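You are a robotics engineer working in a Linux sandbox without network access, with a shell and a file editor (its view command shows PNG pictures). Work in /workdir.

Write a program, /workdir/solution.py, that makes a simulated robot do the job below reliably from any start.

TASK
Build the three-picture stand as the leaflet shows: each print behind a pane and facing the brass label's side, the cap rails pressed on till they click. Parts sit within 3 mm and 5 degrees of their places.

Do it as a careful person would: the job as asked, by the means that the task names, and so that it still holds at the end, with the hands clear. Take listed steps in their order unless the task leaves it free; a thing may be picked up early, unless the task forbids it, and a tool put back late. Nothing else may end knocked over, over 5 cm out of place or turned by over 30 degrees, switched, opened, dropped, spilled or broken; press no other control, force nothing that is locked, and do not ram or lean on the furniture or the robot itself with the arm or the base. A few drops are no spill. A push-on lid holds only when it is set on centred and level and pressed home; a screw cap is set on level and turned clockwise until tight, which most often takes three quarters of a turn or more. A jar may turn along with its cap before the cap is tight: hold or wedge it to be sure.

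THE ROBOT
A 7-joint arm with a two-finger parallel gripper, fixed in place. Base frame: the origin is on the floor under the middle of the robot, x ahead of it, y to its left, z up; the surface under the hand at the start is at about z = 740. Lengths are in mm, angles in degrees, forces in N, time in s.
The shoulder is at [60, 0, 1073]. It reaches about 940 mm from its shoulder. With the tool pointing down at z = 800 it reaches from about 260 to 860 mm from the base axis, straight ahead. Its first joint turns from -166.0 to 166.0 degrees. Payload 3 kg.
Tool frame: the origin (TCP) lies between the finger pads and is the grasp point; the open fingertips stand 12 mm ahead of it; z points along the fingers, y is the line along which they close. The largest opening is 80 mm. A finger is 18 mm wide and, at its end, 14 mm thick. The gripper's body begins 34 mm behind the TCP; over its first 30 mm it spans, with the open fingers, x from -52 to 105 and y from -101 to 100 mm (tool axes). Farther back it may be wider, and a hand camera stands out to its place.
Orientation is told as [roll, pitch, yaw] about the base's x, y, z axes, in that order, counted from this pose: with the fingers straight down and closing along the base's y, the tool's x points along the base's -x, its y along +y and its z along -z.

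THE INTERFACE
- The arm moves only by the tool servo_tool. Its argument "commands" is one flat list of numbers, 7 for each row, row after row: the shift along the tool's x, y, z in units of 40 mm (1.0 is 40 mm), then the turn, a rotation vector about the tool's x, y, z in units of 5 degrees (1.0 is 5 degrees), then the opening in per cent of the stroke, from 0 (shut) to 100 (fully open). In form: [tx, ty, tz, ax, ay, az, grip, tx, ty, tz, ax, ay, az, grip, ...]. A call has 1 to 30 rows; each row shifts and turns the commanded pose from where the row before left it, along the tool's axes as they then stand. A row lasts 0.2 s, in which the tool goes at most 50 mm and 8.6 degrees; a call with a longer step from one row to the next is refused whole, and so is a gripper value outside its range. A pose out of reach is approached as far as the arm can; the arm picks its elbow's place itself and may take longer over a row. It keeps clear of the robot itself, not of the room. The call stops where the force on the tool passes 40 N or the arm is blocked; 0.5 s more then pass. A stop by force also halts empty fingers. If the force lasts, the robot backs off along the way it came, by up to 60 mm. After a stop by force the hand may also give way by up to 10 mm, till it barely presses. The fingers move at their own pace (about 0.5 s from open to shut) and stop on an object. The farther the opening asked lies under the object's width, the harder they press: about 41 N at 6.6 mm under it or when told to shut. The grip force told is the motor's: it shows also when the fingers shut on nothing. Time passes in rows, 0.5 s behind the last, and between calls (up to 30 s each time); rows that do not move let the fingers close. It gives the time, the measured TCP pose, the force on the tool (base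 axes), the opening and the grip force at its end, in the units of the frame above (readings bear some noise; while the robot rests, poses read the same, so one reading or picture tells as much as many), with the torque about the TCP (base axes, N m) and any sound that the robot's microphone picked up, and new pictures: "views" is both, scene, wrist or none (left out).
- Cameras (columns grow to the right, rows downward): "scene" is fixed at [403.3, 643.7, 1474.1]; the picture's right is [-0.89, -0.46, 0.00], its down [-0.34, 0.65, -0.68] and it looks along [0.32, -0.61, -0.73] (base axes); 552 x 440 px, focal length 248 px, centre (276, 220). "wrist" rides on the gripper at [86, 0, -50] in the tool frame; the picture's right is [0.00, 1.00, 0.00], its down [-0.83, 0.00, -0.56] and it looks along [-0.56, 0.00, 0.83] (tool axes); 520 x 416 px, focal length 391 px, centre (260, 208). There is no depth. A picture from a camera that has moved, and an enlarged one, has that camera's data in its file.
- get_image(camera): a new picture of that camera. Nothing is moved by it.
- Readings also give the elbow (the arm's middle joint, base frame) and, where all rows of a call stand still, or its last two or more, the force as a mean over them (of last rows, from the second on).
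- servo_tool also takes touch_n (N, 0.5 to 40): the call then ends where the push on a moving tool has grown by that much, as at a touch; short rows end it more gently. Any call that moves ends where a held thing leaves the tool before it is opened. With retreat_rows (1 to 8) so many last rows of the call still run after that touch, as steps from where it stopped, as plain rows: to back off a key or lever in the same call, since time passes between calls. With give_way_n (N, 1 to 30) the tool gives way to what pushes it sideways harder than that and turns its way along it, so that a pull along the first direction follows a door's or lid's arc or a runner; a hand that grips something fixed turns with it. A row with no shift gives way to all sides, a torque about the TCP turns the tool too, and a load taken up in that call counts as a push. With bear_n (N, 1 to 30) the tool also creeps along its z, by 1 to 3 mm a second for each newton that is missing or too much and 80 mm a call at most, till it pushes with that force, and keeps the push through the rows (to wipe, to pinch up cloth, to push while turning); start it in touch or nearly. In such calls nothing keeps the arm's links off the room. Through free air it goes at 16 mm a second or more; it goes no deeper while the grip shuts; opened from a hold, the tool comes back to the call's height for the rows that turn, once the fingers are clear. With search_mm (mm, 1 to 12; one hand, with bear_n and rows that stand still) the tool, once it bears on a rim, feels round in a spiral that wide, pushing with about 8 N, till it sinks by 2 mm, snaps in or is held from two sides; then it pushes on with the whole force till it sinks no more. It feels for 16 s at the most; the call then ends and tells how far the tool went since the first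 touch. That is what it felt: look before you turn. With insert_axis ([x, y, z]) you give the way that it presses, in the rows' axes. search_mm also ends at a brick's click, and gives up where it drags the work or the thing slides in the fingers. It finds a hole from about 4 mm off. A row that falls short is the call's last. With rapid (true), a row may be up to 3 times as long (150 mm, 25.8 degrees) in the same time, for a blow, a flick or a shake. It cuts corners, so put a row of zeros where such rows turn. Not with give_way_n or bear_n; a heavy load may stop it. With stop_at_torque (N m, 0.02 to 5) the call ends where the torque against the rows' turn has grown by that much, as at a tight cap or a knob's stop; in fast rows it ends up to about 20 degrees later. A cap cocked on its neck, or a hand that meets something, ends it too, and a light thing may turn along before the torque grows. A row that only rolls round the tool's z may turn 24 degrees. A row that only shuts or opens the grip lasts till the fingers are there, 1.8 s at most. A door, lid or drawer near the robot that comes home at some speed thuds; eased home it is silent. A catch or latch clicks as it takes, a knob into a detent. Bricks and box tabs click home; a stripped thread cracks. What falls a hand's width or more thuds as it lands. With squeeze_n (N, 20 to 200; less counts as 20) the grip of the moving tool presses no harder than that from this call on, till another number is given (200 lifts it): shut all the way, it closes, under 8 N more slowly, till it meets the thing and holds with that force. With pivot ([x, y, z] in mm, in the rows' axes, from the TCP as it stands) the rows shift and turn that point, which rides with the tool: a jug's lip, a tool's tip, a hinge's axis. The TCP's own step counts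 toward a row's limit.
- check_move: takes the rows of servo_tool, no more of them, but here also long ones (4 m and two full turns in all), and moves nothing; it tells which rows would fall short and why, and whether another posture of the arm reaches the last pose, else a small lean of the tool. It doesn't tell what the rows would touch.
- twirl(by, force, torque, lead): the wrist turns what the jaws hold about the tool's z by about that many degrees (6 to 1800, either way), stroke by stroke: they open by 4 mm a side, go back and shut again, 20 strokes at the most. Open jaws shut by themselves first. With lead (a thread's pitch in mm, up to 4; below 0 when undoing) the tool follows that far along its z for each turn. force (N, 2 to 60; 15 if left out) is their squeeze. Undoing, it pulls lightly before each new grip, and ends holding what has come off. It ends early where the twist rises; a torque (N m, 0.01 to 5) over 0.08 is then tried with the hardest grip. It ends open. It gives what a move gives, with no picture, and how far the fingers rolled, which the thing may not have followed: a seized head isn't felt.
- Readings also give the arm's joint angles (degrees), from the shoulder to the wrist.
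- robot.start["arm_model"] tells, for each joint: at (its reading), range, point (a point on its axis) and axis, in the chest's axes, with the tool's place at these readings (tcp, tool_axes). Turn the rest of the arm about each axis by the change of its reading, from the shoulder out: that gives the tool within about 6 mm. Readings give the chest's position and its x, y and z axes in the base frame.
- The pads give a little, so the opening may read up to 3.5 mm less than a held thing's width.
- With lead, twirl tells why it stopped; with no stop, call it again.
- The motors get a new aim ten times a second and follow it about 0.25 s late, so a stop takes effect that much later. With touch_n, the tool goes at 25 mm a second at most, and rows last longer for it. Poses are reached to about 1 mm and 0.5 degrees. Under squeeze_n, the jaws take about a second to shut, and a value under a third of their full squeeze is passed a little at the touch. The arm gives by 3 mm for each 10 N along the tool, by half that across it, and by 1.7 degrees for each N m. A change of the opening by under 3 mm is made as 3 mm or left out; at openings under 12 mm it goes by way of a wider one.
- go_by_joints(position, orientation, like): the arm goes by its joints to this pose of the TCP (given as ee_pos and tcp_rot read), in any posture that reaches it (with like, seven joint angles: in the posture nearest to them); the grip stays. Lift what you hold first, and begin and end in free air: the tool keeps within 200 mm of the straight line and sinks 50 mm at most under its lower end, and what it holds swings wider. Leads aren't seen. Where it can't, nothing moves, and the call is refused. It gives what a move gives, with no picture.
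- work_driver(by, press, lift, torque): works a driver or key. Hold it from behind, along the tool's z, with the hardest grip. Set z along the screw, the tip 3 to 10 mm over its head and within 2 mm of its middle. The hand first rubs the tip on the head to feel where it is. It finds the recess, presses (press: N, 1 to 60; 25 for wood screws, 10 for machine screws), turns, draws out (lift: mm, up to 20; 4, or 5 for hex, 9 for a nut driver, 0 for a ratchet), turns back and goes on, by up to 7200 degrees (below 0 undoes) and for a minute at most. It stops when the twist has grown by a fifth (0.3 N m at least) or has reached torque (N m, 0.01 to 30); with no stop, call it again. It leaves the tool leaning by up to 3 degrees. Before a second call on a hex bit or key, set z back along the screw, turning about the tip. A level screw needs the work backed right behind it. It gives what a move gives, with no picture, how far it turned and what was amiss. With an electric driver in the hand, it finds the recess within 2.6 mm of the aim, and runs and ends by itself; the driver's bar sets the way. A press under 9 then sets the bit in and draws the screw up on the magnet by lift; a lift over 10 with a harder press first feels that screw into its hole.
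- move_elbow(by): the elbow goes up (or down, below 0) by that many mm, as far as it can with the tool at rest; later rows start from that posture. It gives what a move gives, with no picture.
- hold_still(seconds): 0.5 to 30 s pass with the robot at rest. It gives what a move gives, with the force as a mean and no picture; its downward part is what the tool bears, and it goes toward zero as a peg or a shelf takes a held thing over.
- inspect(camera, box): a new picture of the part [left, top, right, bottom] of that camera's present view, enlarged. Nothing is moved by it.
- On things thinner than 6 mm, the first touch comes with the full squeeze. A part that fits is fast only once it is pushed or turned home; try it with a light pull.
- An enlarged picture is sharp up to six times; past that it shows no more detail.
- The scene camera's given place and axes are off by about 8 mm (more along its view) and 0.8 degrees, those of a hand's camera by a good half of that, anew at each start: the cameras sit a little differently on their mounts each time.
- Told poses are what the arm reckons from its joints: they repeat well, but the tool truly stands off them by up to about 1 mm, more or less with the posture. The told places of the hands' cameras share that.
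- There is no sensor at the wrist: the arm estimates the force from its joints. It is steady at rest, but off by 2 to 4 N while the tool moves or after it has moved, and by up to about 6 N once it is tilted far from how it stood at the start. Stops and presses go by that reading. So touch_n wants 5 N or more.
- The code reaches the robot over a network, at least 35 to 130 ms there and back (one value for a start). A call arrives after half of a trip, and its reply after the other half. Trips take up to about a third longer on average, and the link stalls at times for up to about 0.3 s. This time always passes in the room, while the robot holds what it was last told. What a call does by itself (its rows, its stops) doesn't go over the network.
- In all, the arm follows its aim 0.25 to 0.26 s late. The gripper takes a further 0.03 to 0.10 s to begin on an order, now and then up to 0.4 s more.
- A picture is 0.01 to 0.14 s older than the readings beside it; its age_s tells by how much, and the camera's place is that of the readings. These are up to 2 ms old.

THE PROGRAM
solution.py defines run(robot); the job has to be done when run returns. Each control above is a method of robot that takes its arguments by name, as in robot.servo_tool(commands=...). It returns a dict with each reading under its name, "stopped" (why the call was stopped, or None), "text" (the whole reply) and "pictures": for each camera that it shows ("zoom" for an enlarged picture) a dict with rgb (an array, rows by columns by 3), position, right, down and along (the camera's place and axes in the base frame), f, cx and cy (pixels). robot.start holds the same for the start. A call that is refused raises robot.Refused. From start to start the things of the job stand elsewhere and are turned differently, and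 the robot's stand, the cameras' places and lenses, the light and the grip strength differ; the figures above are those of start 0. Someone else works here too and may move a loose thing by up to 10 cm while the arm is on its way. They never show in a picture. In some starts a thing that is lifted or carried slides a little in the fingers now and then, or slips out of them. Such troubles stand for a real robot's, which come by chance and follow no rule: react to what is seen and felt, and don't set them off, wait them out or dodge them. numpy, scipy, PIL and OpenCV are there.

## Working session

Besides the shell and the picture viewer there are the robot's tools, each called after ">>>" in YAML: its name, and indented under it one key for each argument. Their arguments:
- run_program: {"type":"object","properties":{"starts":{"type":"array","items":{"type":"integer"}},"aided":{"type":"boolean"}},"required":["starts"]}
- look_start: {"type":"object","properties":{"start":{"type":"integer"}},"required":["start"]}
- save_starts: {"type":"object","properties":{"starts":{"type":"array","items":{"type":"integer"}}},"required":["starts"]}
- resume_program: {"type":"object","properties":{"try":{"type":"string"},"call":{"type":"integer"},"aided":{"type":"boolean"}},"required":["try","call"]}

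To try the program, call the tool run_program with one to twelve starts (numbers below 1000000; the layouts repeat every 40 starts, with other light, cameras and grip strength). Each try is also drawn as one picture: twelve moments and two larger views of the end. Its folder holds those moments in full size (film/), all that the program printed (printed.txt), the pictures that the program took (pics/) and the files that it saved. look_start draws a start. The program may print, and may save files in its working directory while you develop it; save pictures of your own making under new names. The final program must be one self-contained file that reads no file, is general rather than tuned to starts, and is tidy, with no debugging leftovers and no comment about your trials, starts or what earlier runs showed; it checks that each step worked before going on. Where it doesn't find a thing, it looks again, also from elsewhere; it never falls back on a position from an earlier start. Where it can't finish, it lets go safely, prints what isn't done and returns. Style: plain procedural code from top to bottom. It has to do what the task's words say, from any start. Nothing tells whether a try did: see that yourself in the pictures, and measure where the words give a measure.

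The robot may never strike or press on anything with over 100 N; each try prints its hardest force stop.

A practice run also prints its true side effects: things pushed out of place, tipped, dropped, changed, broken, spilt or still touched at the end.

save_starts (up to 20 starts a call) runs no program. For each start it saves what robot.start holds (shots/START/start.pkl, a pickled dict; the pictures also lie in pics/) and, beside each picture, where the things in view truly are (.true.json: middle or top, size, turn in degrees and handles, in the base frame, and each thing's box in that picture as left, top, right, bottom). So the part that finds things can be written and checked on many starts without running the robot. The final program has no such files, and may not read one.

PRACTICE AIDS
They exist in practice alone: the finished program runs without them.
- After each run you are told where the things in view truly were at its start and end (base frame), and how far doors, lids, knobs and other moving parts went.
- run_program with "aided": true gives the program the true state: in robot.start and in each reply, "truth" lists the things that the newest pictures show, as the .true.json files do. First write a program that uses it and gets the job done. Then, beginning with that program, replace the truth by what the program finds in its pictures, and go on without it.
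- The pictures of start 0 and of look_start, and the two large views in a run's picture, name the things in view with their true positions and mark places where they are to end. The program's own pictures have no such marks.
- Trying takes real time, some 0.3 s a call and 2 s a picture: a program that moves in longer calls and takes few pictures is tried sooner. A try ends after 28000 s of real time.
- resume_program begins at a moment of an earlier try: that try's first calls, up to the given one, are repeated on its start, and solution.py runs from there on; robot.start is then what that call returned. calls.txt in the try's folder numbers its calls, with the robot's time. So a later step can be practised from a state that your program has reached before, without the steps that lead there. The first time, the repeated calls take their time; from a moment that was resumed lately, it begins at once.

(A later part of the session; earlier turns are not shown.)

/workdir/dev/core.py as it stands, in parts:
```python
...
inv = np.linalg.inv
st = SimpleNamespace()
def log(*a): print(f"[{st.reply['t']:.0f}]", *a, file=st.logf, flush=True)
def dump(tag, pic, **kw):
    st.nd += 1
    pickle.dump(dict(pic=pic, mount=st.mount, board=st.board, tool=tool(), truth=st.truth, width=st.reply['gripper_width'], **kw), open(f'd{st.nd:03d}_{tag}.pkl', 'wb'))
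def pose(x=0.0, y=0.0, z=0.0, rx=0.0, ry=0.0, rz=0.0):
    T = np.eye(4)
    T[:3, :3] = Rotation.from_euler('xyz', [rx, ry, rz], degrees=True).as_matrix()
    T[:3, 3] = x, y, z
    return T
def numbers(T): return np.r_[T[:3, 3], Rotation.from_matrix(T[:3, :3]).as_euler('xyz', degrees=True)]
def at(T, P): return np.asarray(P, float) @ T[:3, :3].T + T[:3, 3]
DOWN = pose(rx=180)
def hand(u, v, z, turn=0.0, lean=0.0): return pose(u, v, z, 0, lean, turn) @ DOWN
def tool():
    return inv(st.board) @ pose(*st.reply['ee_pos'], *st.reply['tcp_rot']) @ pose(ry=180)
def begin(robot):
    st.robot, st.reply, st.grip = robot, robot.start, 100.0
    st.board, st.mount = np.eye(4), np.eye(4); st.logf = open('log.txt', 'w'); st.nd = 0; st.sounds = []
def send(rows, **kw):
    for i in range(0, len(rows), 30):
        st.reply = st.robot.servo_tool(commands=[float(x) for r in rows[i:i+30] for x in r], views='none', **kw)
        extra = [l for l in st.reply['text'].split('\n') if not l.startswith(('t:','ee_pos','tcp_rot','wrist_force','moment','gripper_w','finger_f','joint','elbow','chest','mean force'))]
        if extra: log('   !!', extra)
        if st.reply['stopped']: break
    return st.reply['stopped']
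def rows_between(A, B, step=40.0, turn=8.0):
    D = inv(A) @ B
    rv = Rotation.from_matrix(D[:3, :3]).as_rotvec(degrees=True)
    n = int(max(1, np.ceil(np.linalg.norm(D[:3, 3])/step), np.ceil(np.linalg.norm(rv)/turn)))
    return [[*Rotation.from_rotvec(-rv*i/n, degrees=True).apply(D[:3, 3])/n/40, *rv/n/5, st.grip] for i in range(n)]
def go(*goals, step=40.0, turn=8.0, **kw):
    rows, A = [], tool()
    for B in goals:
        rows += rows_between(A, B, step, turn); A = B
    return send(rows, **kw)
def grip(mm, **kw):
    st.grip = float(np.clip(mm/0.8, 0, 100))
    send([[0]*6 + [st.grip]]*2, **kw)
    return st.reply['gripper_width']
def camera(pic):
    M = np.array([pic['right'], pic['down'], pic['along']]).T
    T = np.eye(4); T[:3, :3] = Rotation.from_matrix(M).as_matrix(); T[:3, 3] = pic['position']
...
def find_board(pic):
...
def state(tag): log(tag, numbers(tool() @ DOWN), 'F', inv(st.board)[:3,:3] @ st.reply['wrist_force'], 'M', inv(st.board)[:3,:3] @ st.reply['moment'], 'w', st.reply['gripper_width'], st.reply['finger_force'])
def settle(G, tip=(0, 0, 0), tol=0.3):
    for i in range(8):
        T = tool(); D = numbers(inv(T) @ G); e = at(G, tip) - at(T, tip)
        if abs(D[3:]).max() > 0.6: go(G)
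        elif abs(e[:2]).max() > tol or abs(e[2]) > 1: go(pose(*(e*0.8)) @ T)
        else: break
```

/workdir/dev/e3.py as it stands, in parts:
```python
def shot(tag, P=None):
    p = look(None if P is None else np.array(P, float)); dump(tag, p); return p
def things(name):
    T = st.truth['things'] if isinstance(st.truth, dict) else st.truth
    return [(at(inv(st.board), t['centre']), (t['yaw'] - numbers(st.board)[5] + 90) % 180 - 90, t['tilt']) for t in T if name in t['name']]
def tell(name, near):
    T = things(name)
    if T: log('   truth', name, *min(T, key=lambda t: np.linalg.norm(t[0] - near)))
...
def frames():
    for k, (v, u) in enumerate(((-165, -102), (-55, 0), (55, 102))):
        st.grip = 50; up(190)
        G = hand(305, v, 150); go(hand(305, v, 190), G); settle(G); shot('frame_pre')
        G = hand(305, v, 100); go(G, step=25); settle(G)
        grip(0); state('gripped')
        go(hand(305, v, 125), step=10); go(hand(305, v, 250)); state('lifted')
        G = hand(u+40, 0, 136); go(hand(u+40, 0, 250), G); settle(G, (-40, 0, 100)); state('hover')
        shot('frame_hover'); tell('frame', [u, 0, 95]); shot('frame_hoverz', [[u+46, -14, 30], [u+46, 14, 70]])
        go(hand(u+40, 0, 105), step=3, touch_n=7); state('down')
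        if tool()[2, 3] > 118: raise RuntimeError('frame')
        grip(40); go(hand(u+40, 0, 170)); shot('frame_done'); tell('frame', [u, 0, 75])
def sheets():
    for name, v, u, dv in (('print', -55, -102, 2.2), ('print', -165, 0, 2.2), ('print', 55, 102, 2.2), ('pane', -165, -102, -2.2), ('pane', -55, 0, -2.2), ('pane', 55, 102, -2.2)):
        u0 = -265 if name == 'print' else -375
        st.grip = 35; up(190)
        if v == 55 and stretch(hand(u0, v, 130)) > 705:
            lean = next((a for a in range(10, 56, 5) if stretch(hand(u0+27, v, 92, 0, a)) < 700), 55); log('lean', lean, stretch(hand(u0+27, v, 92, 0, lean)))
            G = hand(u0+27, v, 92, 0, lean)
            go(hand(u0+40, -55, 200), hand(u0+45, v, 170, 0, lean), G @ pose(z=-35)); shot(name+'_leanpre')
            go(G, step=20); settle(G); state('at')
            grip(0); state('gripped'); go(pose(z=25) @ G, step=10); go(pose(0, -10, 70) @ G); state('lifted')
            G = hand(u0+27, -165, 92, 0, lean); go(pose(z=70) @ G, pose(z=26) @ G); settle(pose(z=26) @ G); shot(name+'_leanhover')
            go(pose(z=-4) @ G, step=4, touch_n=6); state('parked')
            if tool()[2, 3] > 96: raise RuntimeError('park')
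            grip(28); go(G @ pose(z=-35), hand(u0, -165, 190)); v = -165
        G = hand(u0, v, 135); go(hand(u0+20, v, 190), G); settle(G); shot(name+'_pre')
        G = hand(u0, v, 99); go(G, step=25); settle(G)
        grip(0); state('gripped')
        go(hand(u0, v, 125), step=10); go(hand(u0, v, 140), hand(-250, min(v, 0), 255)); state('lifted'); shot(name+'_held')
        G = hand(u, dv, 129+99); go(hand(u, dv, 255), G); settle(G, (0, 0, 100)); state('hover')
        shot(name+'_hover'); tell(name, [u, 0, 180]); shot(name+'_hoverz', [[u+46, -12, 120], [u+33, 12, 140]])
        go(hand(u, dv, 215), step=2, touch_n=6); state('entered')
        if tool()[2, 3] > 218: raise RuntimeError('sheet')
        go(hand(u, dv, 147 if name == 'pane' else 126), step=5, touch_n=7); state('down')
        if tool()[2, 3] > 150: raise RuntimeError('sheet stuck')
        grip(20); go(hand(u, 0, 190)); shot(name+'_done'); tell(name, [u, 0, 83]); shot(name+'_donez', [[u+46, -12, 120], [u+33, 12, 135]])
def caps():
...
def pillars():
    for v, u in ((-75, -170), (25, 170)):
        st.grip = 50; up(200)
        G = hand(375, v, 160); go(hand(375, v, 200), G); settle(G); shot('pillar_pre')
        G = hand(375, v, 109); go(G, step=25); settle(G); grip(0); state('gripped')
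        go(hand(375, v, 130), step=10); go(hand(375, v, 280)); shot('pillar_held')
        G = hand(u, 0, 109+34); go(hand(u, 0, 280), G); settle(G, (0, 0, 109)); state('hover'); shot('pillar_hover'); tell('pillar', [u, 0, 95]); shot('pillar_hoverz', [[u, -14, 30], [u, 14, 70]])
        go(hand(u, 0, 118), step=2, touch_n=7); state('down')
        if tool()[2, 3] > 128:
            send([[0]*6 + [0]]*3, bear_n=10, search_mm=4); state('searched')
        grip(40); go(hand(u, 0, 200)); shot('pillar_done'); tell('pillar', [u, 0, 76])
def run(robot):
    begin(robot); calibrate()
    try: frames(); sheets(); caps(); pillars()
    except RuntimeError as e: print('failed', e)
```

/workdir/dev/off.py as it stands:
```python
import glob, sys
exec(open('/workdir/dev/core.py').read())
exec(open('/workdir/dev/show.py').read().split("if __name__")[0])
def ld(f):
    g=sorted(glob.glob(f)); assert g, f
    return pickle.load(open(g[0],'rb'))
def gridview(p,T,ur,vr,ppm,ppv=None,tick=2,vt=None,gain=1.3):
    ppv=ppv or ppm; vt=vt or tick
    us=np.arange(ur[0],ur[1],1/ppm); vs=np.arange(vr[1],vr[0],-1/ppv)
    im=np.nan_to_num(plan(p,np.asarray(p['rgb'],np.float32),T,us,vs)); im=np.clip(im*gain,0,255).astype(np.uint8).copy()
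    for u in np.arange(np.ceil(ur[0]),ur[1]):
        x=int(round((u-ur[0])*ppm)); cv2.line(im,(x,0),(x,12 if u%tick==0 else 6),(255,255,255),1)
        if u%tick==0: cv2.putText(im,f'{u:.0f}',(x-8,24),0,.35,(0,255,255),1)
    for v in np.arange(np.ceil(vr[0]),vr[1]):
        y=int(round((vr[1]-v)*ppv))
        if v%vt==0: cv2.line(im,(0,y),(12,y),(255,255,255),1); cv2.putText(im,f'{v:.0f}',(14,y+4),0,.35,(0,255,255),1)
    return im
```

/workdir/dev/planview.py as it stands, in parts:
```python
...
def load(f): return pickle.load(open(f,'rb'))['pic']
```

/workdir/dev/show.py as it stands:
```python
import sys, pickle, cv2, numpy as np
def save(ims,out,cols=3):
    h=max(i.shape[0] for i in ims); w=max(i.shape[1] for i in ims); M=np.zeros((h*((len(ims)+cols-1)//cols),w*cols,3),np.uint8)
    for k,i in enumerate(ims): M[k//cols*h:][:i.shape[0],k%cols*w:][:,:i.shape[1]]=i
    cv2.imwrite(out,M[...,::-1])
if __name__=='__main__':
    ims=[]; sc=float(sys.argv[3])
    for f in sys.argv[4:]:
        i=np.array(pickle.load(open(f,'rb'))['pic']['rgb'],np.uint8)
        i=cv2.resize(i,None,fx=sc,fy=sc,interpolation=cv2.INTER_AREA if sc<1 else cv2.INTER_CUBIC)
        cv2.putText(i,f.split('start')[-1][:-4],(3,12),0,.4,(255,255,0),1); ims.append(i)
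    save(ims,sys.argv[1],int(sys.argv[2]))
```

```bash
cd /workdir; head -76 runs/013_start1/log.txt
```

```text
[7] arrive [-1.04 -0.14  0.8  -0.1   0.2   0.   -1.39 -0.31]
[8] rest   [-0.55  0.07  0.7   0.    0.1  -0.1  -0.72  0.07]
[9] down   [-0.55  0.21  0.6   0.    0.1  -0.1  -0.72  0.21]
[10] down   [-0.76  0.15  0.9   0.    0.1  -0.1  -0.93  0.15]
[11] down   [-0.9   0.    0.9   0.    0.1  -0.1  -1.08  0.01]
[12] down   [-0.55  0.07  0.5   0.    0.1  -0.1  -0.72  0.07]
[12] down   [-0.76  0.15  0.2   0.    0.1  -0.1  -0.93  0.15]
[13] rest   [-0.69  0.07  0.4   0.    0.1  -0.1  -0.86  0.07]
[15] touch  [-0.48  0.    1.    0.    0.1  -0.1  -0.65  0.  ]
[16] touch  [-0.69  0.22  0.5   0.    0.1  -0.1  -0.86  0.22]
[17] v 0.3 [-0.69  0.22  0.8   0.    0.1  -0.1  -0.86  0.22]
[18] v 0.6 [-0.69  0.22  0.7   0.    0.1  -0.1  -0.86  0.22]
[18] v 0.9 [-0.69  0.22  0.7   0.    0.1  -0.1  -0.86  0.22]
[19] v 1.2 [-0.69  0.22  0.7   0.    0.1  -0.1  -0.86  0.22]
[20] v 1.5 [-0.46  1.84  0.5   0.    0.1  -0.1  -0.64  1.84]
[21] v 1.2 [-0.46  1.84  0.6   0.    0.1  -0.1  -0.64  1.84]
[22] v 0.9 [-0.47  0.43  0.6   0.    0.1  -0.1  -0.65  0.43]
[22] v 0.6 [-0.47  0.43  0.5   0.    0.1  -0.1  -0.65  0.43]
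[23] v 0.3 [-0.47  0.43  0.6   0.    0.1  -0.1  -0.65  0.43]
[24] v 0 [-0.47  0.43  0.5   0.    0.1  -0.1  -0.65  0.43]
[25] v -0.3 [-0.48 -0.42  0.3   0.    0.1  -0.1  -0.66 -0.42]
[26] v -0.6 [-0.62 -0.56  0.3   0.    0.1  -0.1  -0.8  -0.56]
[27] u 0.3 [-0.62 -0.56  0.3   0.    0.1  -0.1  -0.8  -0.56]
[28] u 0.6 [ 0.37  0.28  0.3   0.    0.1  -0.1   0.2   0.28]
[28] u 0.9 [ 0.37  0.14  0.3   0.    0.1  -0.1   0.2   0.14]
[29] u 1.2 [ 0.3   0.21  0.3   0.    0.1  -0.1   0.13  0.21]
[30] u 1.5 [ 0.93 -0.72  0.3   0.    0.1  -0.1   0.76 -0.72]
[31] u 1.2 [ 0.93 -0.58  0.3   0.    0.1  -0.1   0.76 -0.58]
[32] u 0.9 [ 0.3  -0.08  0.3   0.    0.1  -0.1   0.13 -0.08]
[32] u 0.6 [ 0.3  -0.22  0.2   0.    0.1  -0.1   0.12 -0.22]
[33] u 0.3 [ 0.3  -0.22  0.2   0.    0.1  -0.1   0.12 -0.22]
[34] u 0 [-0.69 -0.63  0.2   0.    0.1  -0.1  -0.87 -0.63]
[35] u -0.3 [-0.62 -0.56  0.2   0.    0.1  -0.1  -0.8  -0.56]
[36] u -0.6 [-1.18  0.43  0.4   0.    0.1  -0.1  -1.35  0.43]
[37] rest   [-1.11  0.22  0.3   0.    0.1  -0.1  -1.29  0.22]
[38] rest   [-1.11  0.22  0.2   0.    0.1  -0.1  -1.29  0.22]
[39] rest   [-1.11  0.22  0.3   0.    0.1  -0.1  -1.29  0.22]
[40] rest   [-1.11  0.22  0.3   0.    0.1  -0.1  -1.29  0.22]
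[44] arrive [-0.23 -0.47  0.6   0.    0.2   0.   -0.58 -0.47]
[45] rest   [-0.66 -0.75  1.    0.    0.1  -0.1  -0.83 -0.75]
[46] down   [-1.01 -0.25  0.    0.    0.1  -0.1  -1.18 -0.25]
[46] down   [-0.45 -0.96  0.4   0.    0.1  -0.1  -0.62 -0.96]
[47] down   [-0.72 -0.39  0.9   0.    0.1  -0.1  -0.9  -0.39]
[48] down   [-0.65 -0.32  0.6   0.    0.1  -0.1  -0.83 -0.32]
[49] down   [-0.51 -0.18  0.6   0.    0.1  -0.1  -0.68 -0.18]
[50] rest   [-0.44 -0.25  0.5   0.    0.1  -0.1  -0.61 -0.25]
[51] touch  [-0.72 -0.39  0.4   0.    0.1  -0.1  -0.9  -0.39]
[52] touch  [-0.72 -0.39 -0.2   0.    0.1  -0.1  -0.9  -0.39]
[53] v 0.3 [-0.65 -0.32  0.2   0.    0.1  -0.1  -0.83 -0.32]
[54] v 0.6 [-0.58 -0.39  0.2   0.    0.1  -0.1  -0.76 -0.39]
[55] v 0.9 [-1.    0.6   0.3   0.    0.1  -0.1  -1.17  0.6 ]
[56] v 1.2 [-0.57  1.02  0.4   0.    0.1  -0.1  -0.74  1.02]
[57] v 1.5 [-0.64  0.95  0.3   0.    0.1  -0.1  -0.82  0.95]
[58] v 1.2 [-0.57  1.02  0.3   0.    0.1  -0.1  -0.74  1.02]
[58] v 0.9 [-0.64  0.95  0.3   0.    0.1  -0.1  -0.82  0.95]
[59] v 0.6 [-1.28  0.46  0.4   0.    0.1  -0.1  -1.46  0.46]
[60] v 0.3 [-0.44 -0.39  0.4   0.    0.1  -0.1  -0.62 -0.39]
[61] v 0 [-0.44 -0.39  0.4   0.    0.1  -0.1  -0.62 -0.39]
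[62] v -0.3 [-0.44 -0.39  0.4   0.    0.1  -0.1  -0.62 -0.39]
[62] v -0.6 [-0.44 -0.39  0.4   0.    0.1  -0.1  -0.62 -0.39]
[63] u 0.3 [-0.44 -0.39  0.4   0.    0.1  -0.1  -0.62 -0.39]
[64] u 0.6 [-0.44 -0.39  0.4   0.    0.1  -0.1  -0.62 -0.39]
[65] u 0.9 [-0.44 -0.39  0.4   0.    0.1  -0.1  -0.62 -0.39]
[66] u 1.2 [ 0.9  -0.34  0.3   0.    0.1  -0.1   0.73 -0.34]
[67] u 1.5 [ 0.83 -0.26  0.3   0.    0.1  -0.1   0.66 -0.26]
[68] u 1.2 [ 0.83 -0.26  0.3   0.    0.1  -0.1   0.66 -0.26]
[68] u 0.9 [ 0.9  -0.34  0.3   0.    0.1  -0.1   0.73 -0.34]
[69] u 0.6 [-0.58 -0.39  0.5   0.    0.1  -0.1  -0.76 -0.39]
[70] u 0.3 [-0.58 -0.39  0.5   0.    0.1  -0.1  -0.76 -0.39]
[71] u 0 [-0.58 -0.39  0.5   0.    0.1  -0.1  -0.76 -0.39]
[72] u -0.3 [-0.58 -0.39  0.5   0.    0.1  -0.1  -0.76 -0.39]
[72] u -0.6 [-1.86 -0.38  0.2   0.    0.1  -0.1  -2.03 -0.38]
[74] rest   [-1.01 -0.39  0.5   0.    0.1  -0.1  -1.18 -0.39]
[75] rest   [-1.01 -0.39  0.5   0.    0.1  -0.1  -1.18 -0.39]
[76] rest   [-1.01 -0.39  0.5   0.    0.1  -0.1  -1.18 -0.39]
[77] rest   [-1.01 -0.39  0.5   0.    0.1  -0.1  -1.18 -0.39]
```

```bash
cd /workdir && head -5 runs/013_start1/calls.txt | cut -c1-300; cat > /tmp/t.py <<'E'
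exec(open('/workdir/dev/off.py').read())
import re
S=pickle.load(open('shots/1/start.pkl','rb')); B,s=find_board(S['pictures']['scene']); print(numbers(B))
L=open('runs/013_start1/log.txt').read().split('\n'); k=0
for u in (-102,0,102):
    zs=[260,260,250,245,240,235,230,230,225,220]+[220]*28
    for i,z in enumerate(zs):
        l=L[k]; k+=1
        e=np.array(re.findall(r'\[([^\]]*)\]',l)[1].split(),float); t=l.split()
        c=np.array([u,0,z],float)
        if t[1]=='v': c[1]+=float(t[2])
        if t[1]=='u': c[0]+=float(t[2])
        if u!=0: print(t[1], at(B,c), at(B,np.array([u,0,z])+e[:3]), e[3:6])
E
python3 /tmp/t.py
```

```text
1 5.5 s servo_tool
2 6.9 s servo_tool
3 8.0 s servo_tool
4 9.0 s servo_tool
5 9.8 s servo_tool
[479.69 538.07 749.     0.     0.   -44.5 ]
arrive [ 406.94  609.56 1009.  ] [ 406.1   610.19 1009.8 ] [-0.1  0.2  0. ]
rest [ 406.94  609.56 1009.  ] [ 406.6  610.  1009.7] [ 0.   0.1 -0.1]
down [406.94 609.56 999.  ] [406.69 610.1  999.6 ] [ 0.   0.1 -0.1]
down [406.94 609.56 994.  ] [406.5 610.2 994.9] [ 0.   0.1 -0.1]
down [406.94 609.56 989.  ] [406.3 610.2 989.9] [ 0.   0.1 -0.1]
down [406.94 609.56 984.  ] [406.6 610.  984.5] [ 0.   0.1 -0.1]
down [406.94 609.56 979.  ] [406.5 610.2 979.2] [ 0.   0.1 -0.1]
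rest [406.94 609.56 979.  ] [406.5 610.1 979.4] [ 0.   0.1 -0.1]
touch [406.94 609.56 974.  ] [406.6 609.9 975. ] [ 0.   0.1 -0.1]
touch [406.94 609.56 969.  ] [406.6  610.21 969.5 ] [ 0.   0.1 -0.1]
v [407.15 609.78 969.  ] [406.6  610.21 969.8 ] [ 0.   0.1 -0.1]
v [407.36 609.99 969.  ] [406.6  610.21 969.7 ] [ 0.   0.1 -0.1]
v [407.57 610.21 969.  ] [406.6  610.21 969.7 ] [ 0.   0.1 -0.1]
v [407.78 610.42 969.  ] [406.6  610.21 969.7 ] [ 0.   0.1 -0.1]
v [407.99 610.63 969.  ] [407.9 611.2 969.5] [ 0.   0.1 -0.1]
v [407.78 610.42 969.  ] [407.9 611.2 969.6] [ 0.   0.1 -0.1]
v [407.57 610.21 969.  ] [406.91 610.2  969.6 ] [ 0.   0.1 -0.1]
v [407.36 609.99 969.  ] [406.91 610.2  969.5 ] [ 0.   0.1 -0.1]
v [407.15 609.78 969.  ] [406.91 610.2  969.6 ] [ 0.   0.1 -0.1]
v [406.94 609.56 969.  ] [406.91 610.2  969.5 ] [ 0.   0.1 -0.1]
v [406.73 609.35 969.  ] [406.3 609.6 969.3] [ 0.   0.1 -0.1]
v [406.52 609.14 969.  ] [406.1 609.6 969.3] [ 0.   0.1 -0.1]
u [407.15 609.35 969.  ] [406.1 609.6 969.3] [ 0.   0.1 -0.1]
u [407.37 609.14 969.  ] [407.4  609.51 969.3 ] [ 0.   0.1 -0.1]
u [407.58 608.93 969.  ] [407.3  609.41 969.3 ] [ 0.   0.1 -0.1]
u [407.8  608.72 969.  ] [407.3 609.5 969.3] [ 0.   0.1 -0.1]
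u [408.01 608.51 969.  ] [407.1 608.4 969.3] [ 0.   0.1 -0.1]
u [407.8  608.72 969.  ] [407.2 608.5 969.3] [ 0.   0.1 -0.1]
u [407.58 608.93 969.  ] [407.1 609.3 969.3] [ 0.   0.1 -0.1]
u [407.37 609.14 969.  ] [407.  609.2 969.2] [ 0.   0.1 -0.1]
u [407.15 609.35 969.  ] [407.  609.2 969.2] [ 0.   0.1 -0.1]
u [406.94 609.56 969.  ] [406.01 609.6  969.2 ] [ 0.   0.1 -0.1]
u [406.73 609.78 969.  ] [406.1 609.6 969.2] [ 0.   0.1 -0.1]
u [406.51 609.99 969.  ] [406.4 610.7 969.4] [ 0.   0.1 -0.1]
rest [406.94 609.56 969.  ] [406.3 610.5 969.3] [ 0.   0.1 -0.1]
rest [406.94 609.56 969.  ] [406.3 610.5 969.2] [ 0.   0.1 -0.1]
rest [406.94 609.56 969.  ] [406.3 610.5 969.3] [ 0.   0.1 -0.1]
rest [406.94 609.56 969.  ] [406.3 610.5 969.3] [ 0.   0.1 -0.1]
arrive [ 552.44  466.58 1009.  ] [ 551.6   468.21 1008.6 ] [ 0.   0.1 -0.1]
rest [ 552.44  466.58 1009.  ] [ 552.4  467.  1008.8] [ 0.   0.1 -0.1]
down [552.44 466.58 999.  ] [552.6 467.1 999.3] [ 0.   0.1 -0.1]
down [552.44 466.58 994.  ] [552.6 466.8 994.1] [ 0.   0.1 -0.1]
down [552.44 466.58 989.  ] [552.8 467.2 989.5] [ 0.   0.1 -0.1]
down [552.44 466.58 984.  ] [552.51 467.4  984.2 ] [ 0.   0.1 -0.1]
down [552.44 466.58 979.  ] [552.7 467.3 979.1] [ 0.   0.1 -0.1]
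rest [552.44 466.58 979.  ] [552.8 467.2 979.1] [ 0.   0.1 -0.1]
touch [552.44 466.58 974.  ] [552.9 466.9 974.1] [ 0.   0.1 -0.1]
touch [552.44 466.58 969.  ] [552.4 467.  969.2] [ 0.   0.1 -0.1]
v [552.65 466.79 969.  ] [552.3 467.  969. ] [ 0.   0.1 -0.1]
v [552.86 467.01 969.  ] [552.3 467.  969.1] [ 0.   0.1 -0.1]
v [553.07 467.22 969.  ] [553.31 468.1  968.9 ] [ 0.   0.1 -0.1]
v [553.28 467.44 969.  ] [553.31 468.1  969.  ] [ 0.   0.1 -0.1]
v [553.49 467.65 969.  ] [553.31 468.1  969.  ] [ 0.   0.1 -0.1]
v [553.28 467.44 969.  ] [553.31 468.1  969.  ] [ 0.   0.1 -0.1]
v [553.07 467.22 969.  ] [553.31 468.1  969.  ] [ 0.   0.1 -0.1]
v [552.86 467.01 969.  ] [553.31 468.1  969.  ] [ 0.   0.1 -0.1]
v [552.65 466.79 969.  ] [552.3 467.1 969.3] [ 0.   0.1 -0.1]
v [552.44 466.58 969.  ] [552.3 467.2 969.2] [ 0.   0.1 -0.1]
v [552.23 466.37 969.  ] [552.3 467.2 969.2] [ 0.   0.1 -0.1]
v [552.02 466.15 969.  ] [552.3 467.2 969.2] [ 0.   0.1 -0.1]
u [552.66 466.37 969.  ] [552.3 467.2 969.2] [ 0.   0.1 -0.1]
u [552.87 466.16 969.  ] [552.3 467.2 969.2] [ 0.   0.1 -0.1]
u [553.08 465.95 969.  ] [553.3 467.2 969.1] [ 0.   0.1 -0.1]
u [553.3  465.74 969.  ] [553.11 466.   968.9 ] [ 0.   0.1 -0.1]
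u [553.51 465.53 969.  ] [553.11 466.   968.9 ] [ 0.   0.1 -0.1]
u [553.3  465.74 969.  ] [553.11 466.   968.9 ] [ 0.   0.1 -0.1]
u [553.08 465.95 969.  ] [553.11 466.   968.9 ] [ 0.   0.1 -0.1]
u [552.87 466.16 969.  ] [553.4 466.9 968.9] [ 0.   0.1 -0.1]
u [552.66 466.37 969.  ] [552.2 467.3 969. ] [ 0.   0.1 -0.1]
u [552.44 466.58 969.  ] [552.2 467.2 969. ] [ 0.   0.1 -0.1]
u [552.23 466.79 969.  ] [552.3 467.2 969. ] [ 0.   0.1 -0.1]
u [552.01 467.   969.  ] [552.3 467.2 969. ] [ 0.   0.1 -0.1]
rest [552.44 466.58 969.  ] [552.2 467.2 969. ] [ 0.   0.1 -0.1]
rest [552.44 466.58 969.  ] [552.2 467.2 969. ] [ 0.   0.1 -0.1]
rest [552.44 466.58 969.  ] [552.2 467.2 969. ] [ 0.   0.1 -0.1]
rest [552.44 466.58 969.  ] [552.2 467.2 969. ] [ 0.   0.1 -0.1]
```

```bash
cd /workdir && ls runs/012_start1/*lean* runs/012_start1/film; python3 dev/show.py /tmp/a.png 2 1 runs/012_start1/*lean*; python3 - <<'E'
exec(open('/workdir/dev/off.py').read())
for f in sorted(glob.glob('runs/012_start1/*lean*')):
    d=pickle.load(open(f,'rb')); T=d['truth']['things'] if isinstance(d['truth'],dict) else d['truth']
    print(f, numbers(d['tool']@DOWN)); 
    for t in T:
        if 'pane' in t['name'] or 'yellow' in t['name']: print('  ',t['name'], at(inv(d['board']),t['centre']), t['tilt'], t['yaw'], t['foot_top_z'])
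E
```

```text
runs/012_start1/d025_print_leanpre.pkl
runs/012_start1/d026_print_leanhover.pkl
runs/012_start1/d045_pane_leanpre.pkl
runs/012_start1/d046_pane_leanhover.pkl

runs/012_start1/film:
00_0s.png
01_22s.png
02_44s.png
03_60s.png
04_83s.png
05_108s.png
06_134s.png
07_168s.png
08_213s.png
09_250s.png
10_313s.png
11_374s.png
runs/012_start1/d025_print_leanpre.pkl [-225.74   54.88  125.53   -0.     20.      0.21]
   acrylic pane [-374.37   56.41   50.13] 2 -45.0 [749.0, 849.0]
   acrylic pane [-375.07  -53.19   50.13] 2 -45.0 [749.0, 849.0]
   yellow flower print [-265.48   56.43   50.13] 2 -45.0 [749.0, 849.0]
   acrylic pane [-375.05 -163.5    50.13] 2 -45.0 [749.0, 849.0]
runs/012_start1/d026_print_leanhover.pkl [-237.73 -164.75  117.93   -0.     20.2    -0.09]
   acrylic pane [-374.37   56.41   50.13] 2 -45.0 [749.0, 849.0]
   acrylic pane [-375.07  -53.19   50.13] 2 -45.0 [749.0, 849.0]
   yellow flower print [-265.45 -164.19   76.13] 0 -45.0 [775.0, 875.0]
   acrylic pane [-375.05 -163.5    50.13] 2 -45.0 [749.0, 849.0]
runs/012_start1/d045_pane_leanpre.pkl [-319.64   54.16  111.13   -0.2    55.     -0.09]
   acrylic pane [-374.37   56.41   50.13] 1 -45.0 [749.0, 849.0]
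   acrylic pane [-0.31 -2.22 83.13] 0 -45.0 [782.0, 882.0]
   yellow flower print [100.81   2.74  83.13] 0 -45.0 [782.0, 882.0]
   acrylic pane [-101.42   -1.53   83.13] 0 -45.0 [782.0, 882.0]Traceback (most recent call last):
  File "<stdin>", line 6, in <module>
KeyError: 'tilt'
```

View /tmp/a.png

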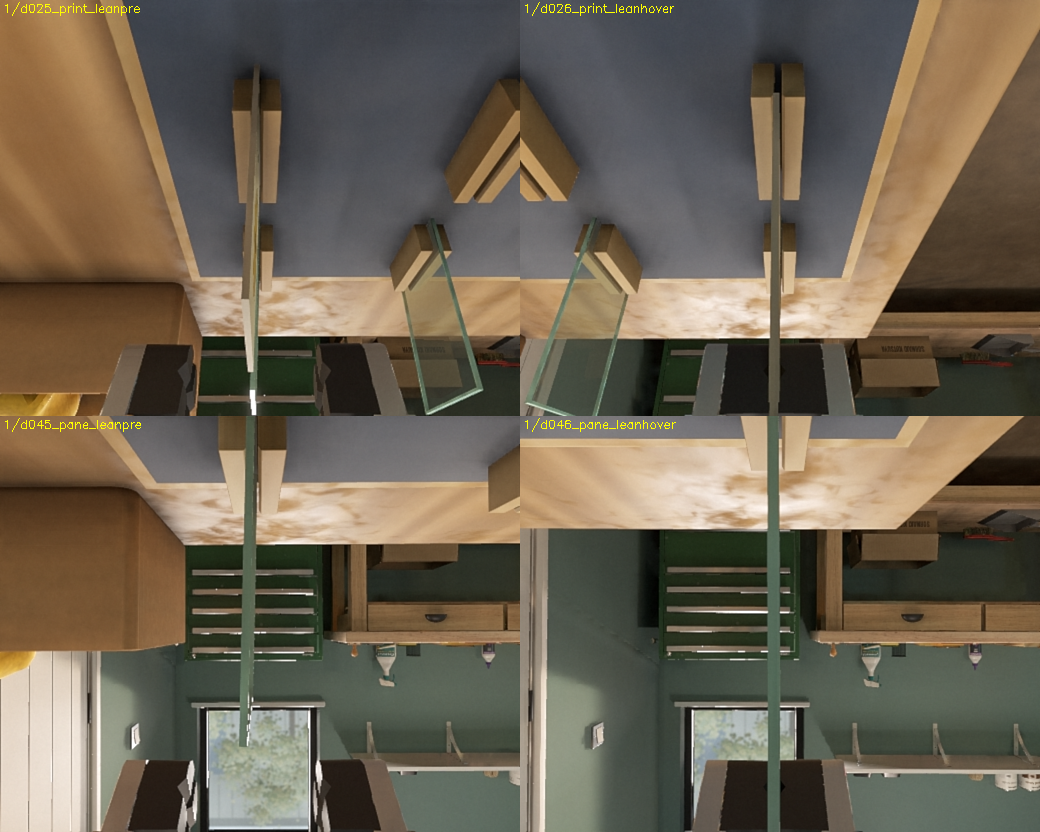

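View /workdir/runs/012_start1/film.png

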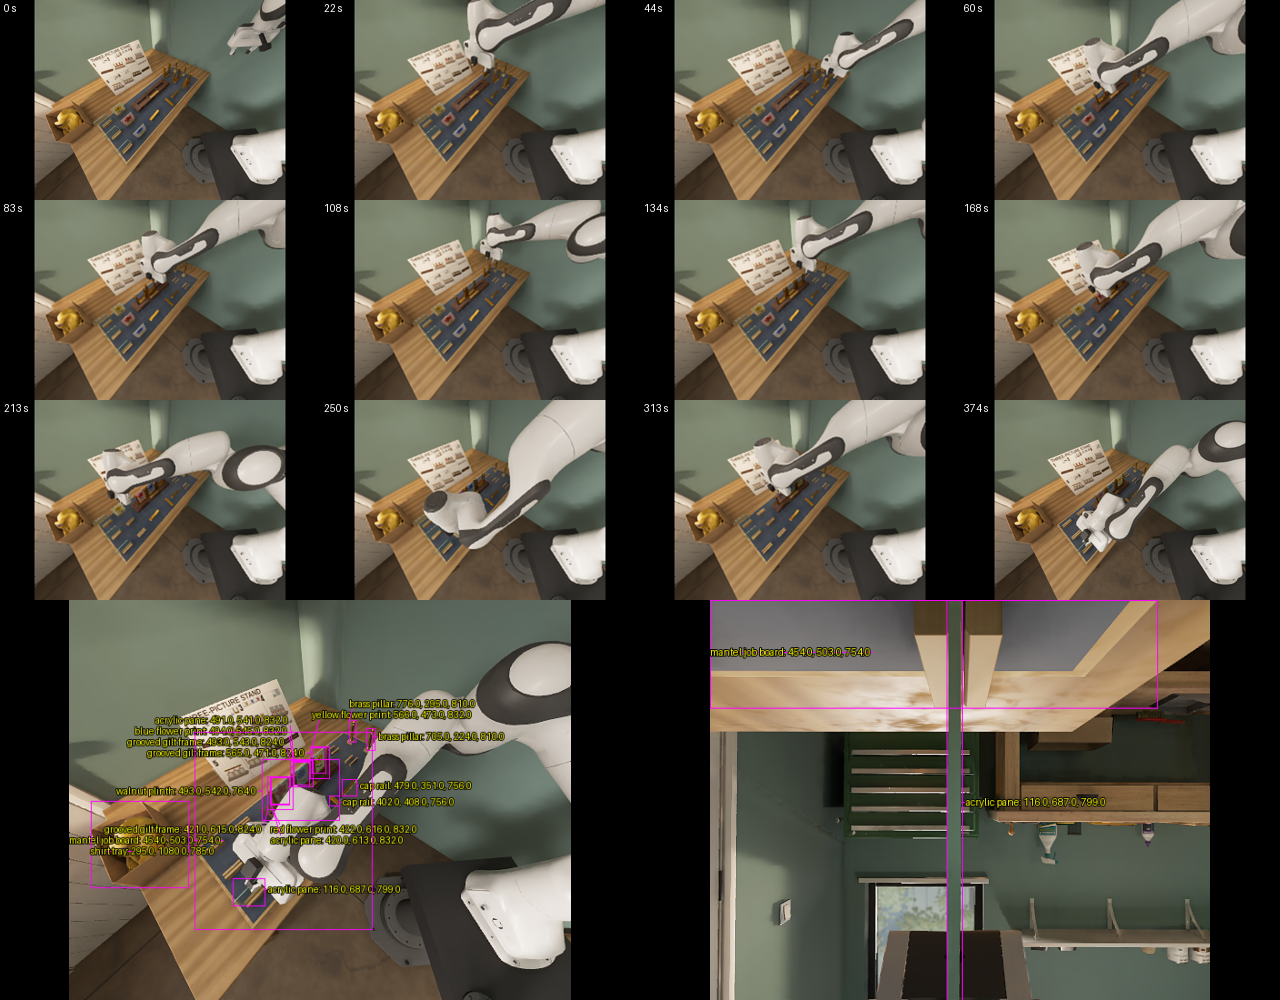

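```bash
cd /workdir && python3 - <<'E'
exec(open('/workdir/dev/off.py').read())
for f in sorted(glob.glob('runs/012_start1/d04[56]*')):
    d=pickle.load(open(f,'rb')); T=d['truth']['things'] if isinstance(d['truth'],dict) else d['truth']
    print(f, numbers(d['tool']@DOWN), d['width']); 
    for t in T:
        if 'pane' in t['name']: print('  ',t, at(inv(d['board']),t.get('centre',[0,0,0])))
E
grep -n "!!" runs/012_start1/log.txt | cut -c1-200 | grep -v "changed by as much" | head
```

```text
runs/012_start1/d045_pane_leanpre.pkl [-319.64   54.16  111.13   -0.2    55.     -0.09] 28.3
   {'name': 'acrylic pane', 'centre': [268.0, 847.0, 799.0], 'size': [74.0, 2.0, 100.0], 'yaw': -45.0, 'tilt': 1, 'foot_top_z': [749.0, 849.0]} [-374.37   56.41   50.13]
   {'name': 'acrylic pane', 'centre': [491.0, 541.0, 832.0], 'size': [74.0, 2.0, 100.0], 'yaw': -45.0, 'tilt': 0, 'foot_top_z': [782.0, 882.0]} [-0.31 -2.22 83.13]
   {'name': 'acrylic pane', 'centre': [420.0, 613.0, 832.0], 'size': [74.0, 2.0, 100.0], 'yaw': -45.0, 'tilt': 0, 'foot_top_z': [782.0, 882.0]} [-101.42   -1.53   83.13]
runs/012_start1/d046_pane_leanhover.pkl [-348.6  -165.61  118.13    0.6    55.      0.31] 1.5
   {'name': 'acrylic pane', 'centre': [111.0, 691.0, 825.0], 'size': [74.0, 2.0, 100.0], 'yaw': -45.0, 'tilt': 0, 'foot_top_z': [775.0, 876.0]} [-375.05 -164.91   76.13]
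   {'name': 'acrylic pane', 'centre': [491.0, 541.0, 832.0], 'size': [74.0, 2.0, 100.0], 'yaw': -45.0, 'tilt': 0, 'foot_top_z': [782.0, 882.0]} [-0.31 -2.22 83.13]
   {'name': 'acrylic pane', 'centre': [420.0, 613.0, 832.0], 'size': [74.0, 2.0, 100.0], 'yaw': -45.0, 'tilt': 0, 'foot_top_z': [782.0, 882.0]} [-101.42   -1.53   83.13]
```

```bash
cd /workdir && python3 - <<'E'
s=open('dev/core.py').read()
old=s[s.index("def go("):s.index("def grip(")]
new='''def go(*goals, step=40.0, turn=8.0, **kw):
    way = [inv(st.board) @ st.aim, *goals]
    stopped = send([r for A, B in zip(way, way[1:]) for r in rows_between(A, B, step, turn)], **kw)
    aim = way[-1]
    if stopped and 'touch_n' in kw:
        d = way[-1][:3, 3] - way[-2][:3, 3]
        aim = pose(*d*((tool()[:3, 3] - aim[:3, 3]) @ d)/(d @ d)) @ aim
    elif stopped: aim = tool()
    st.aim = st.board @ aim
    return stopped
'''
s=s.replace(old,new)
s=s.replace("st.nd = 0;","st.nd = 0; st.aim = tool();")
old=s[s.index("def settle("):]
new='''def settle(G, tol=0.55):
    for i in range(4):
        T = tool(); e = G[:3, 3] - T[:3, 3]
        if abs(numbers(inv(T) @ G)[3:]).max() > 0.45: st.aim = st.board @ T
        elif abs(e[:2]).max() > tol or abs(e[2]) > 1.2: st.aim = st.board @ pose(*-0.7*e) @ G
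        else: break
        go(G)
'''
s=s.replace(old,new)
open('dev/core.py','w').write(s)
s=open('dev/e3.py').read()
s=s.replace(", (-40, 0, 100))",")").replace(", (0, 0, 100))",")").replace(", (0, 0, 109))",")")
s=s.replace("""        go(hand(u, dv, 215), step=2, touch_n=6); state('entered')
        if tool()[2, 3] > 218: raise RuntimeError('sheet')
""","""        for du, e in ((0, 0), (0, 0.7), (0, -0.7), (1, 0), (-1, 0)):
            if du or e: G = hand(u+du, dv+e, 228); go(G); settle(G)
            go(hand(u+du, dv+e, 215), step=2, touch_n=6); state('entered')
            if tool()[2, 3] < 218: break
        else: raise RuntimeError('sheet')
""")
s=s.replace("""            if tool()[2, 3] > 96: raise RuntimeError('park')
""","""            shot(name+'_parked'); tell(name, [u0, -165, 50])
            if tool()[2, 3] > 102: raise RuntimeError('park')
""")
s=s.replace("< 700), 55)","< 708), 55)")
s=s.replace("""go(hand(u0+20, v, 190), G); settle(G); shot(name+'_pre')
""","""go(hand(u0+20, v, 190), G); shot(name+'_pre'); tell(name, [u0, v, 50])
        u0 = min(things(name), key=lambda t: np.linalg.norm(t[0] - [u0, v, 50]))[0][0] if abs(min(things(name), key=lambda t: np.linalg.norm(t[0] - [u0, v, 50]))[0][0] - u0) > 2 else u0
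""")
s=s.replace("G); settle(G); shot('frame_pre')","G); shot('frame_pre')").replace("G); settle(G); shot('pillar_pre')","G); shot('pillar_pre')")
s=s.replace("; shot(name+'_held')","")
s=s.replace("t['tilt'])","t.get('tilt'))").replace("if name in t['name']]","if name in t['name'] and 'centre' in t]")
s=s.replace("frames(); sheets(); caps()","frames(); sheets(); pickle.dump((st.board, st.mount, st.aim), open('state.pkl', 'wb')); log('CAPS'); caps()")
open('dev/e3.py','w').write(s)
E
cat dev/core.py dev/e3.py > solution.py
```

```text
(no output)
```

>>> run_program:
  starts: [0,1,2,3]
  aided: true

```text
start 0: the program ran to its end; ended at 414 s after 372 calls; force stops 0; side effects: none; picture: runs/014_start0/film.png
truly, at the start (base frame, mm): grooved gilt frame middle [737.0, -180.0, 808.0], turned -90.0 degrees; red flower print middle [628.0, 350.0, 799.0], turned -90.0 degrees; acrylic pane middle [738.0, 460.0, 799.0], turned -90.0 degrees; grooved gilt frame middle [627.0, -180.0, 808.0], turned -90.0 degrees; blue flower print middle [518.0, 350.0, 799.0], turned -90.0 degrees; acrylic pane middle [628.0, 460.0, 799.0], turned -90.0 degrees; grooved gilt frame middle [517.0, -180.0, 808.0], turned -90.0 degrees; yellow flower print middle [738.0, 350.0, 799.0], turned -90.0 degrees; acrylic pane middle [518.0, 460.0, 799.0], turned -90.0 degrees; brass pillar middle [707.0, -290.0, 810.0], turned -90.0 degrees; brass pillar middle [607.0, -290.0, 810.0], turned -90.0 degrees; cap rail middle [528.0, 216.0, 756.0], turned 107.0 degrees; cap rail middle [539.0, 64.0, 756.0], turned 57.0 degrees; cap rail middle [532.0, -58.0, 756.0], turned -38.0 degrees; mantel job board middle [627.0, 85.0, 754.0], turned -90.0 degrees; walnut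 plinth middle [682.0, 85.0, 764.0], turned -90.0 degrees
truly, at the end (base frame, mm): grooved gilt frame middle [682.0, -17.0, 824.0], turned -90.0 degrees; red flower print middle [685.0, 187.0, 832.0], turned -90.0 degrees; acrylic pane middle [680.0, -18.0, 832.0], turned -90.0 degrees; grooved gilt frame middle [683.0, 85.0, 824.0], turned -90.0 degrees; blue flower print middle [684.0, 85.0, 832.0], turned -90.0 degrees; acrylic pane middle [680.0, 85.0, 832.0], turned -90.0 degrees; grooved gilt frame middle [682.0, 187.0, 824.0], turned -90.0 degrees; yellow flower print middle [684.0, -18.0, 832.0], turned -90.0 degrees; acrylic pane middle [680.0, 187.0, 832.0], turned -90.0 degrees; brass pillar middle [682.0, -85.0, 826.0], turned -90.0 degrees; brass pillar middle [682.0, 255.0, 826.0], turned -90.0 degrees; cap rail middle [682.0, 187.0, 883.0], turned 90.0 degrees; cap rail middle [683.0, 85.0, 884.0], turned 90.0 degrees; cap rail middle [683.0, -17.0, 884.0], turned 90.0 degrees; walnut plinth middle [682.0, 85.0, 764.0], turned -90.0 degrees; mantel job board middle [627.0, 85.0, 754.0], turned -90.0 degrees

start 1: the program ran to its end; ended at 72 s after 62 calls; force stops 0; side effects: trio frame1 is still touched; picture: runs/014_start1/film.png
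truly, at the start (base frame, mm): grooved gilt frame middle [719.0, 394.0, 808.0], turned -45.0 degrees; red flower print middle [268.0, 692.0, 799.0], turned -45.0 degrees; acrylic pane middle [268.0, 847.0, 799.0], turned -45.0 degrees; grooved gilt frame middle [641.0, 316.0, 808.0], turned -45.0 degrees; blue flower print middle [190.0, 614.0, 799.0], turned -45.0 degrees; acrylic pane middle [190.0, 770.0, 799.0], turned -45.0 degrees; grooved gilt frame middle [564.0, 238.0, 808.0], turned -45.0 degrees; yellow flower print middle [345.0, 770.0, 799.0], turned -45.0 degrees; acrylic pane middle [112.0, 692.0, 799.0], turned -45.0 degrees; brass pillar middle [776.0, 295.0, 810.0], turned -45.0 degrees; brass pillar middle [705.0, 224.0, 810.0], turned -45.0 degrees; cap rail middle [302.0, 528.0, 756.0], turned -41.0 degrees; cap rail middle [402.0, 408.0, 756.0], turned -141.0 degrees; cap rail middle [479.0, 351.0, 756.0], turned -43.0 degrees
truly, at the end (base frame, mm): red flower print middle [268.0, 692.0, 799.0], turned -45.0 degrees; acrylic pane middle [268.0, 847.0, 799.0], turned -45.0 degrees; grooved gilt frame middle [497.0, 539.0, 836.0], turned -45.0 degrees; blue flower print middle [190.0, 614.0, 799.0], turned -45.0 degrees; acrylic pane middle [190.0, 770.0, 799.0], turned -45.0 degrees; grooved gilt frame middle [421.0, 614.0, 824.0], turned -45.0 degrees; yellow flower print middle [345.0, 770.0, 799.0], turned -45.0 degrees; acrylic pane middle [112.0, 692.0, 799.0], turned -45.0 degrees; brass pillar middle [705.0, 224.0, 810.0], turned -45.0 degrees; cap rail middle [302.0, 528.0, 756.0], turned -41.0 degrees; cap rail middle [402.0, 408.0, 756.0], turned -141.0 degrees; cap rail middle [479.0, 351.0, 756.0], turned -43.0 degrees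; walnut plinth middle [493.0, 542.0, 764.0], turned -45.0 degrees; mantel job board middle [454.0, 503.0, 754.0], turned -45.0 degrees; leaflet middle [721.0, 751.0, 873.0], turned -49.0 degrees
failed frame

start 2: the program ran to its end; ended at 384 s after 357 calls; force stops 0; side effects: none; picture: runs/014_start2/film.png
truly, at the start (base frame, mm): grooved gilt frame middle [613.0, 288.0, 808.0], turned -45.0 degrees; red flower print middle [161.0, 586.0, 799.0], turned -45.0 degrees; acrylic pane middle [161.0, 741.0, 799.0], turned -45.0 degrees; grooved gilt frame middle [535.0, 210.0, 808.0], turned -45.0 degrees; blue flower print middle [84.0, 508.0, 799.0], turned -45.0 degrees; acrylic pane middle [84.0, 664.0, 799.0], turned -45.0 degrees; grooved gilt frame middle [457.0, 132.0, 808.0], turned -45.0 degrees; yellow flower print middle [239.0, 664.0, 799.0], turned -45.0 degrees; acrylic pane middle [6.0, 586.0, 799.0], turned -45.0 degrees; brass pillar middle [670.0, 189.0, 810.0], turned -45.0 degrees; brass pillar middle [599.0, 118.0, 810.0], turned -45.0 degrees; cap rail middle [176.0, 428.0, 756.0], turned -161.0 degrees; cap rail middle [284.0, 334.0, 756.0], turned -48.0 degrees; cap rail middle [386.0, 225.0, 756.0], turned 102.0 degrees; walnut plinth middle [387.0, 436.0, 764.0], turned -45.0 degrees; mantel job board middle [348.0, 397.0, 754.0], turned -45.0 degrees
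truly, at the end (base frame, mm): grooved gilt frame middle [459.0, 364.0, 824.0], turned -45.0 degrees; red flower print middle [316.0, 510.0, 832.0], turned -45.0 degrees; acrylic pane middle [457.0, 363.0, 832.0], turned -45.0 degrees; grooved gilt frame middle [387.0, 436.0, 824.0], turned -45.0 degrees; blue flower print middle [389.0, 438.0, 832.0], turned -45.0 degrees; grooved gilt frame middle [315.0, 509.0, 824.0], turned -45.0 degrees; yellow flower print middle [461.0, 366.0, 832.0], turned -45.0 degrees; brass pillar middle [507.0, 316.0, 826.0], turned -45.0 degrees; brass pillar middle [267.0, 557.0, 826.0], turned -45.0 degrees; cap rail middle [315.0, 509.0, 883.0], turned -45.0 degrees; cap rail middle [387.0, 436.0, 883.0], turned -45.0 degrees; cap rail middle [413.0, 292.0, 756.0], turned 97.0 degrees; walnut plinth middle [387.0, 436.0, 764.0], turned -45.0 degrees; mantel job board middle [348.0, 397.0, 754.0], turned -45.0 degrees; leaflet middle [576.0, 582.0, 873.0], turned -42.0 degrees

start 3: the program ran to its end; ended at 379 s after 362 calls; force stops 0; side effects: none; picture: runs/014_start3/film.png
truly, at the start (base frame, mm): grooved gilt frame middle [578.0, 323.0, 808.0], turned -45.0 degrees; red flower print middle [126.0, 621.0, 799.0], turned -45.0 degrees; acrylic pane middle [126.0, 777.0, 799.0], turned -45.0 degrees; grooved gilt frame middle [500.0, 245.0, 808.0], turned -45.0 degrees; blue flower print middle [48.0, 543.0, 799.0], turned -45.0 degrees; acrylic pane middle [48.0, 699.0, 799.0], turned -45.0 degrees; grooved gilt frame middle [422.0, 168.0, 808.0], turned -45.0 degrees; yellow flower print middle [204.0, 699.0, 799.0], turned -45.0 degrees; acrylic pane middle [-29.0, 621.0, 799.0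], turned -45.0 degrees; brass pillar middle [634.0, 224.0, 810.0], turned -45.0 degrees; brass pillar middle [564.0, 153.0, 810.0], turned -45.0 degrees; cap rail middle [161.0, 457.0, 756.0], turned -41.0 degrees; cap rail middle [258.0, 359.0, 756.0], turned 133.0 degrees; cap rail middle [337.0, 281.0, 756.0], turned -43.0 degrees; mantel job board middle [313.0, 433.0, 754.0], turned -45.0 degrees; walnut plinth middle [351.0, 472.0, 764.0], turned -45.0 degrees
truly, at the end (base frame, mm): grooved gilt frame middle [424.0, 400.0, 824.0], turned -45.0 degrees; acrylic pane middle [423.0, 398.0, 832.0], turned -45.0 degrees; grooved gilt frame middle [352.0, 472.0, 824.0], turned -45.0 degrees; acrylic pane middle [350.0, 471.0, 832.0], turned -45.0 degrees; grooved gilt frame middle [279.0, 544.0, 824.0], turned -45.0 degrees; acrylic pane middle [278.0, 542.0, 832.0], turned -45.0 degrees; brass pillar middle [472.0, 351.0, 826.0], turned -45.0 degrees; brass pillar middle [231.0, 592.0, 826.0], turned -45.0 degrees; cap rail middle [279.0, 544.0, 883.0], turned -45.0 degrees; cap rail middle [352.0, 472.0, 883.0], turned 135.0 degrees; cap rail middle [424.0, 400.0, 883.0], turned -45.0 degrees; walnut plinth middle [352.0, 472.0, 764.0], turned -45.0 degrees; mantel job board middle [313.0, 433.0, 754.0], turned -45.0 degrees; leaflet middle [580.0, 667.0, 873.0], turned -64.0 degrees
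```

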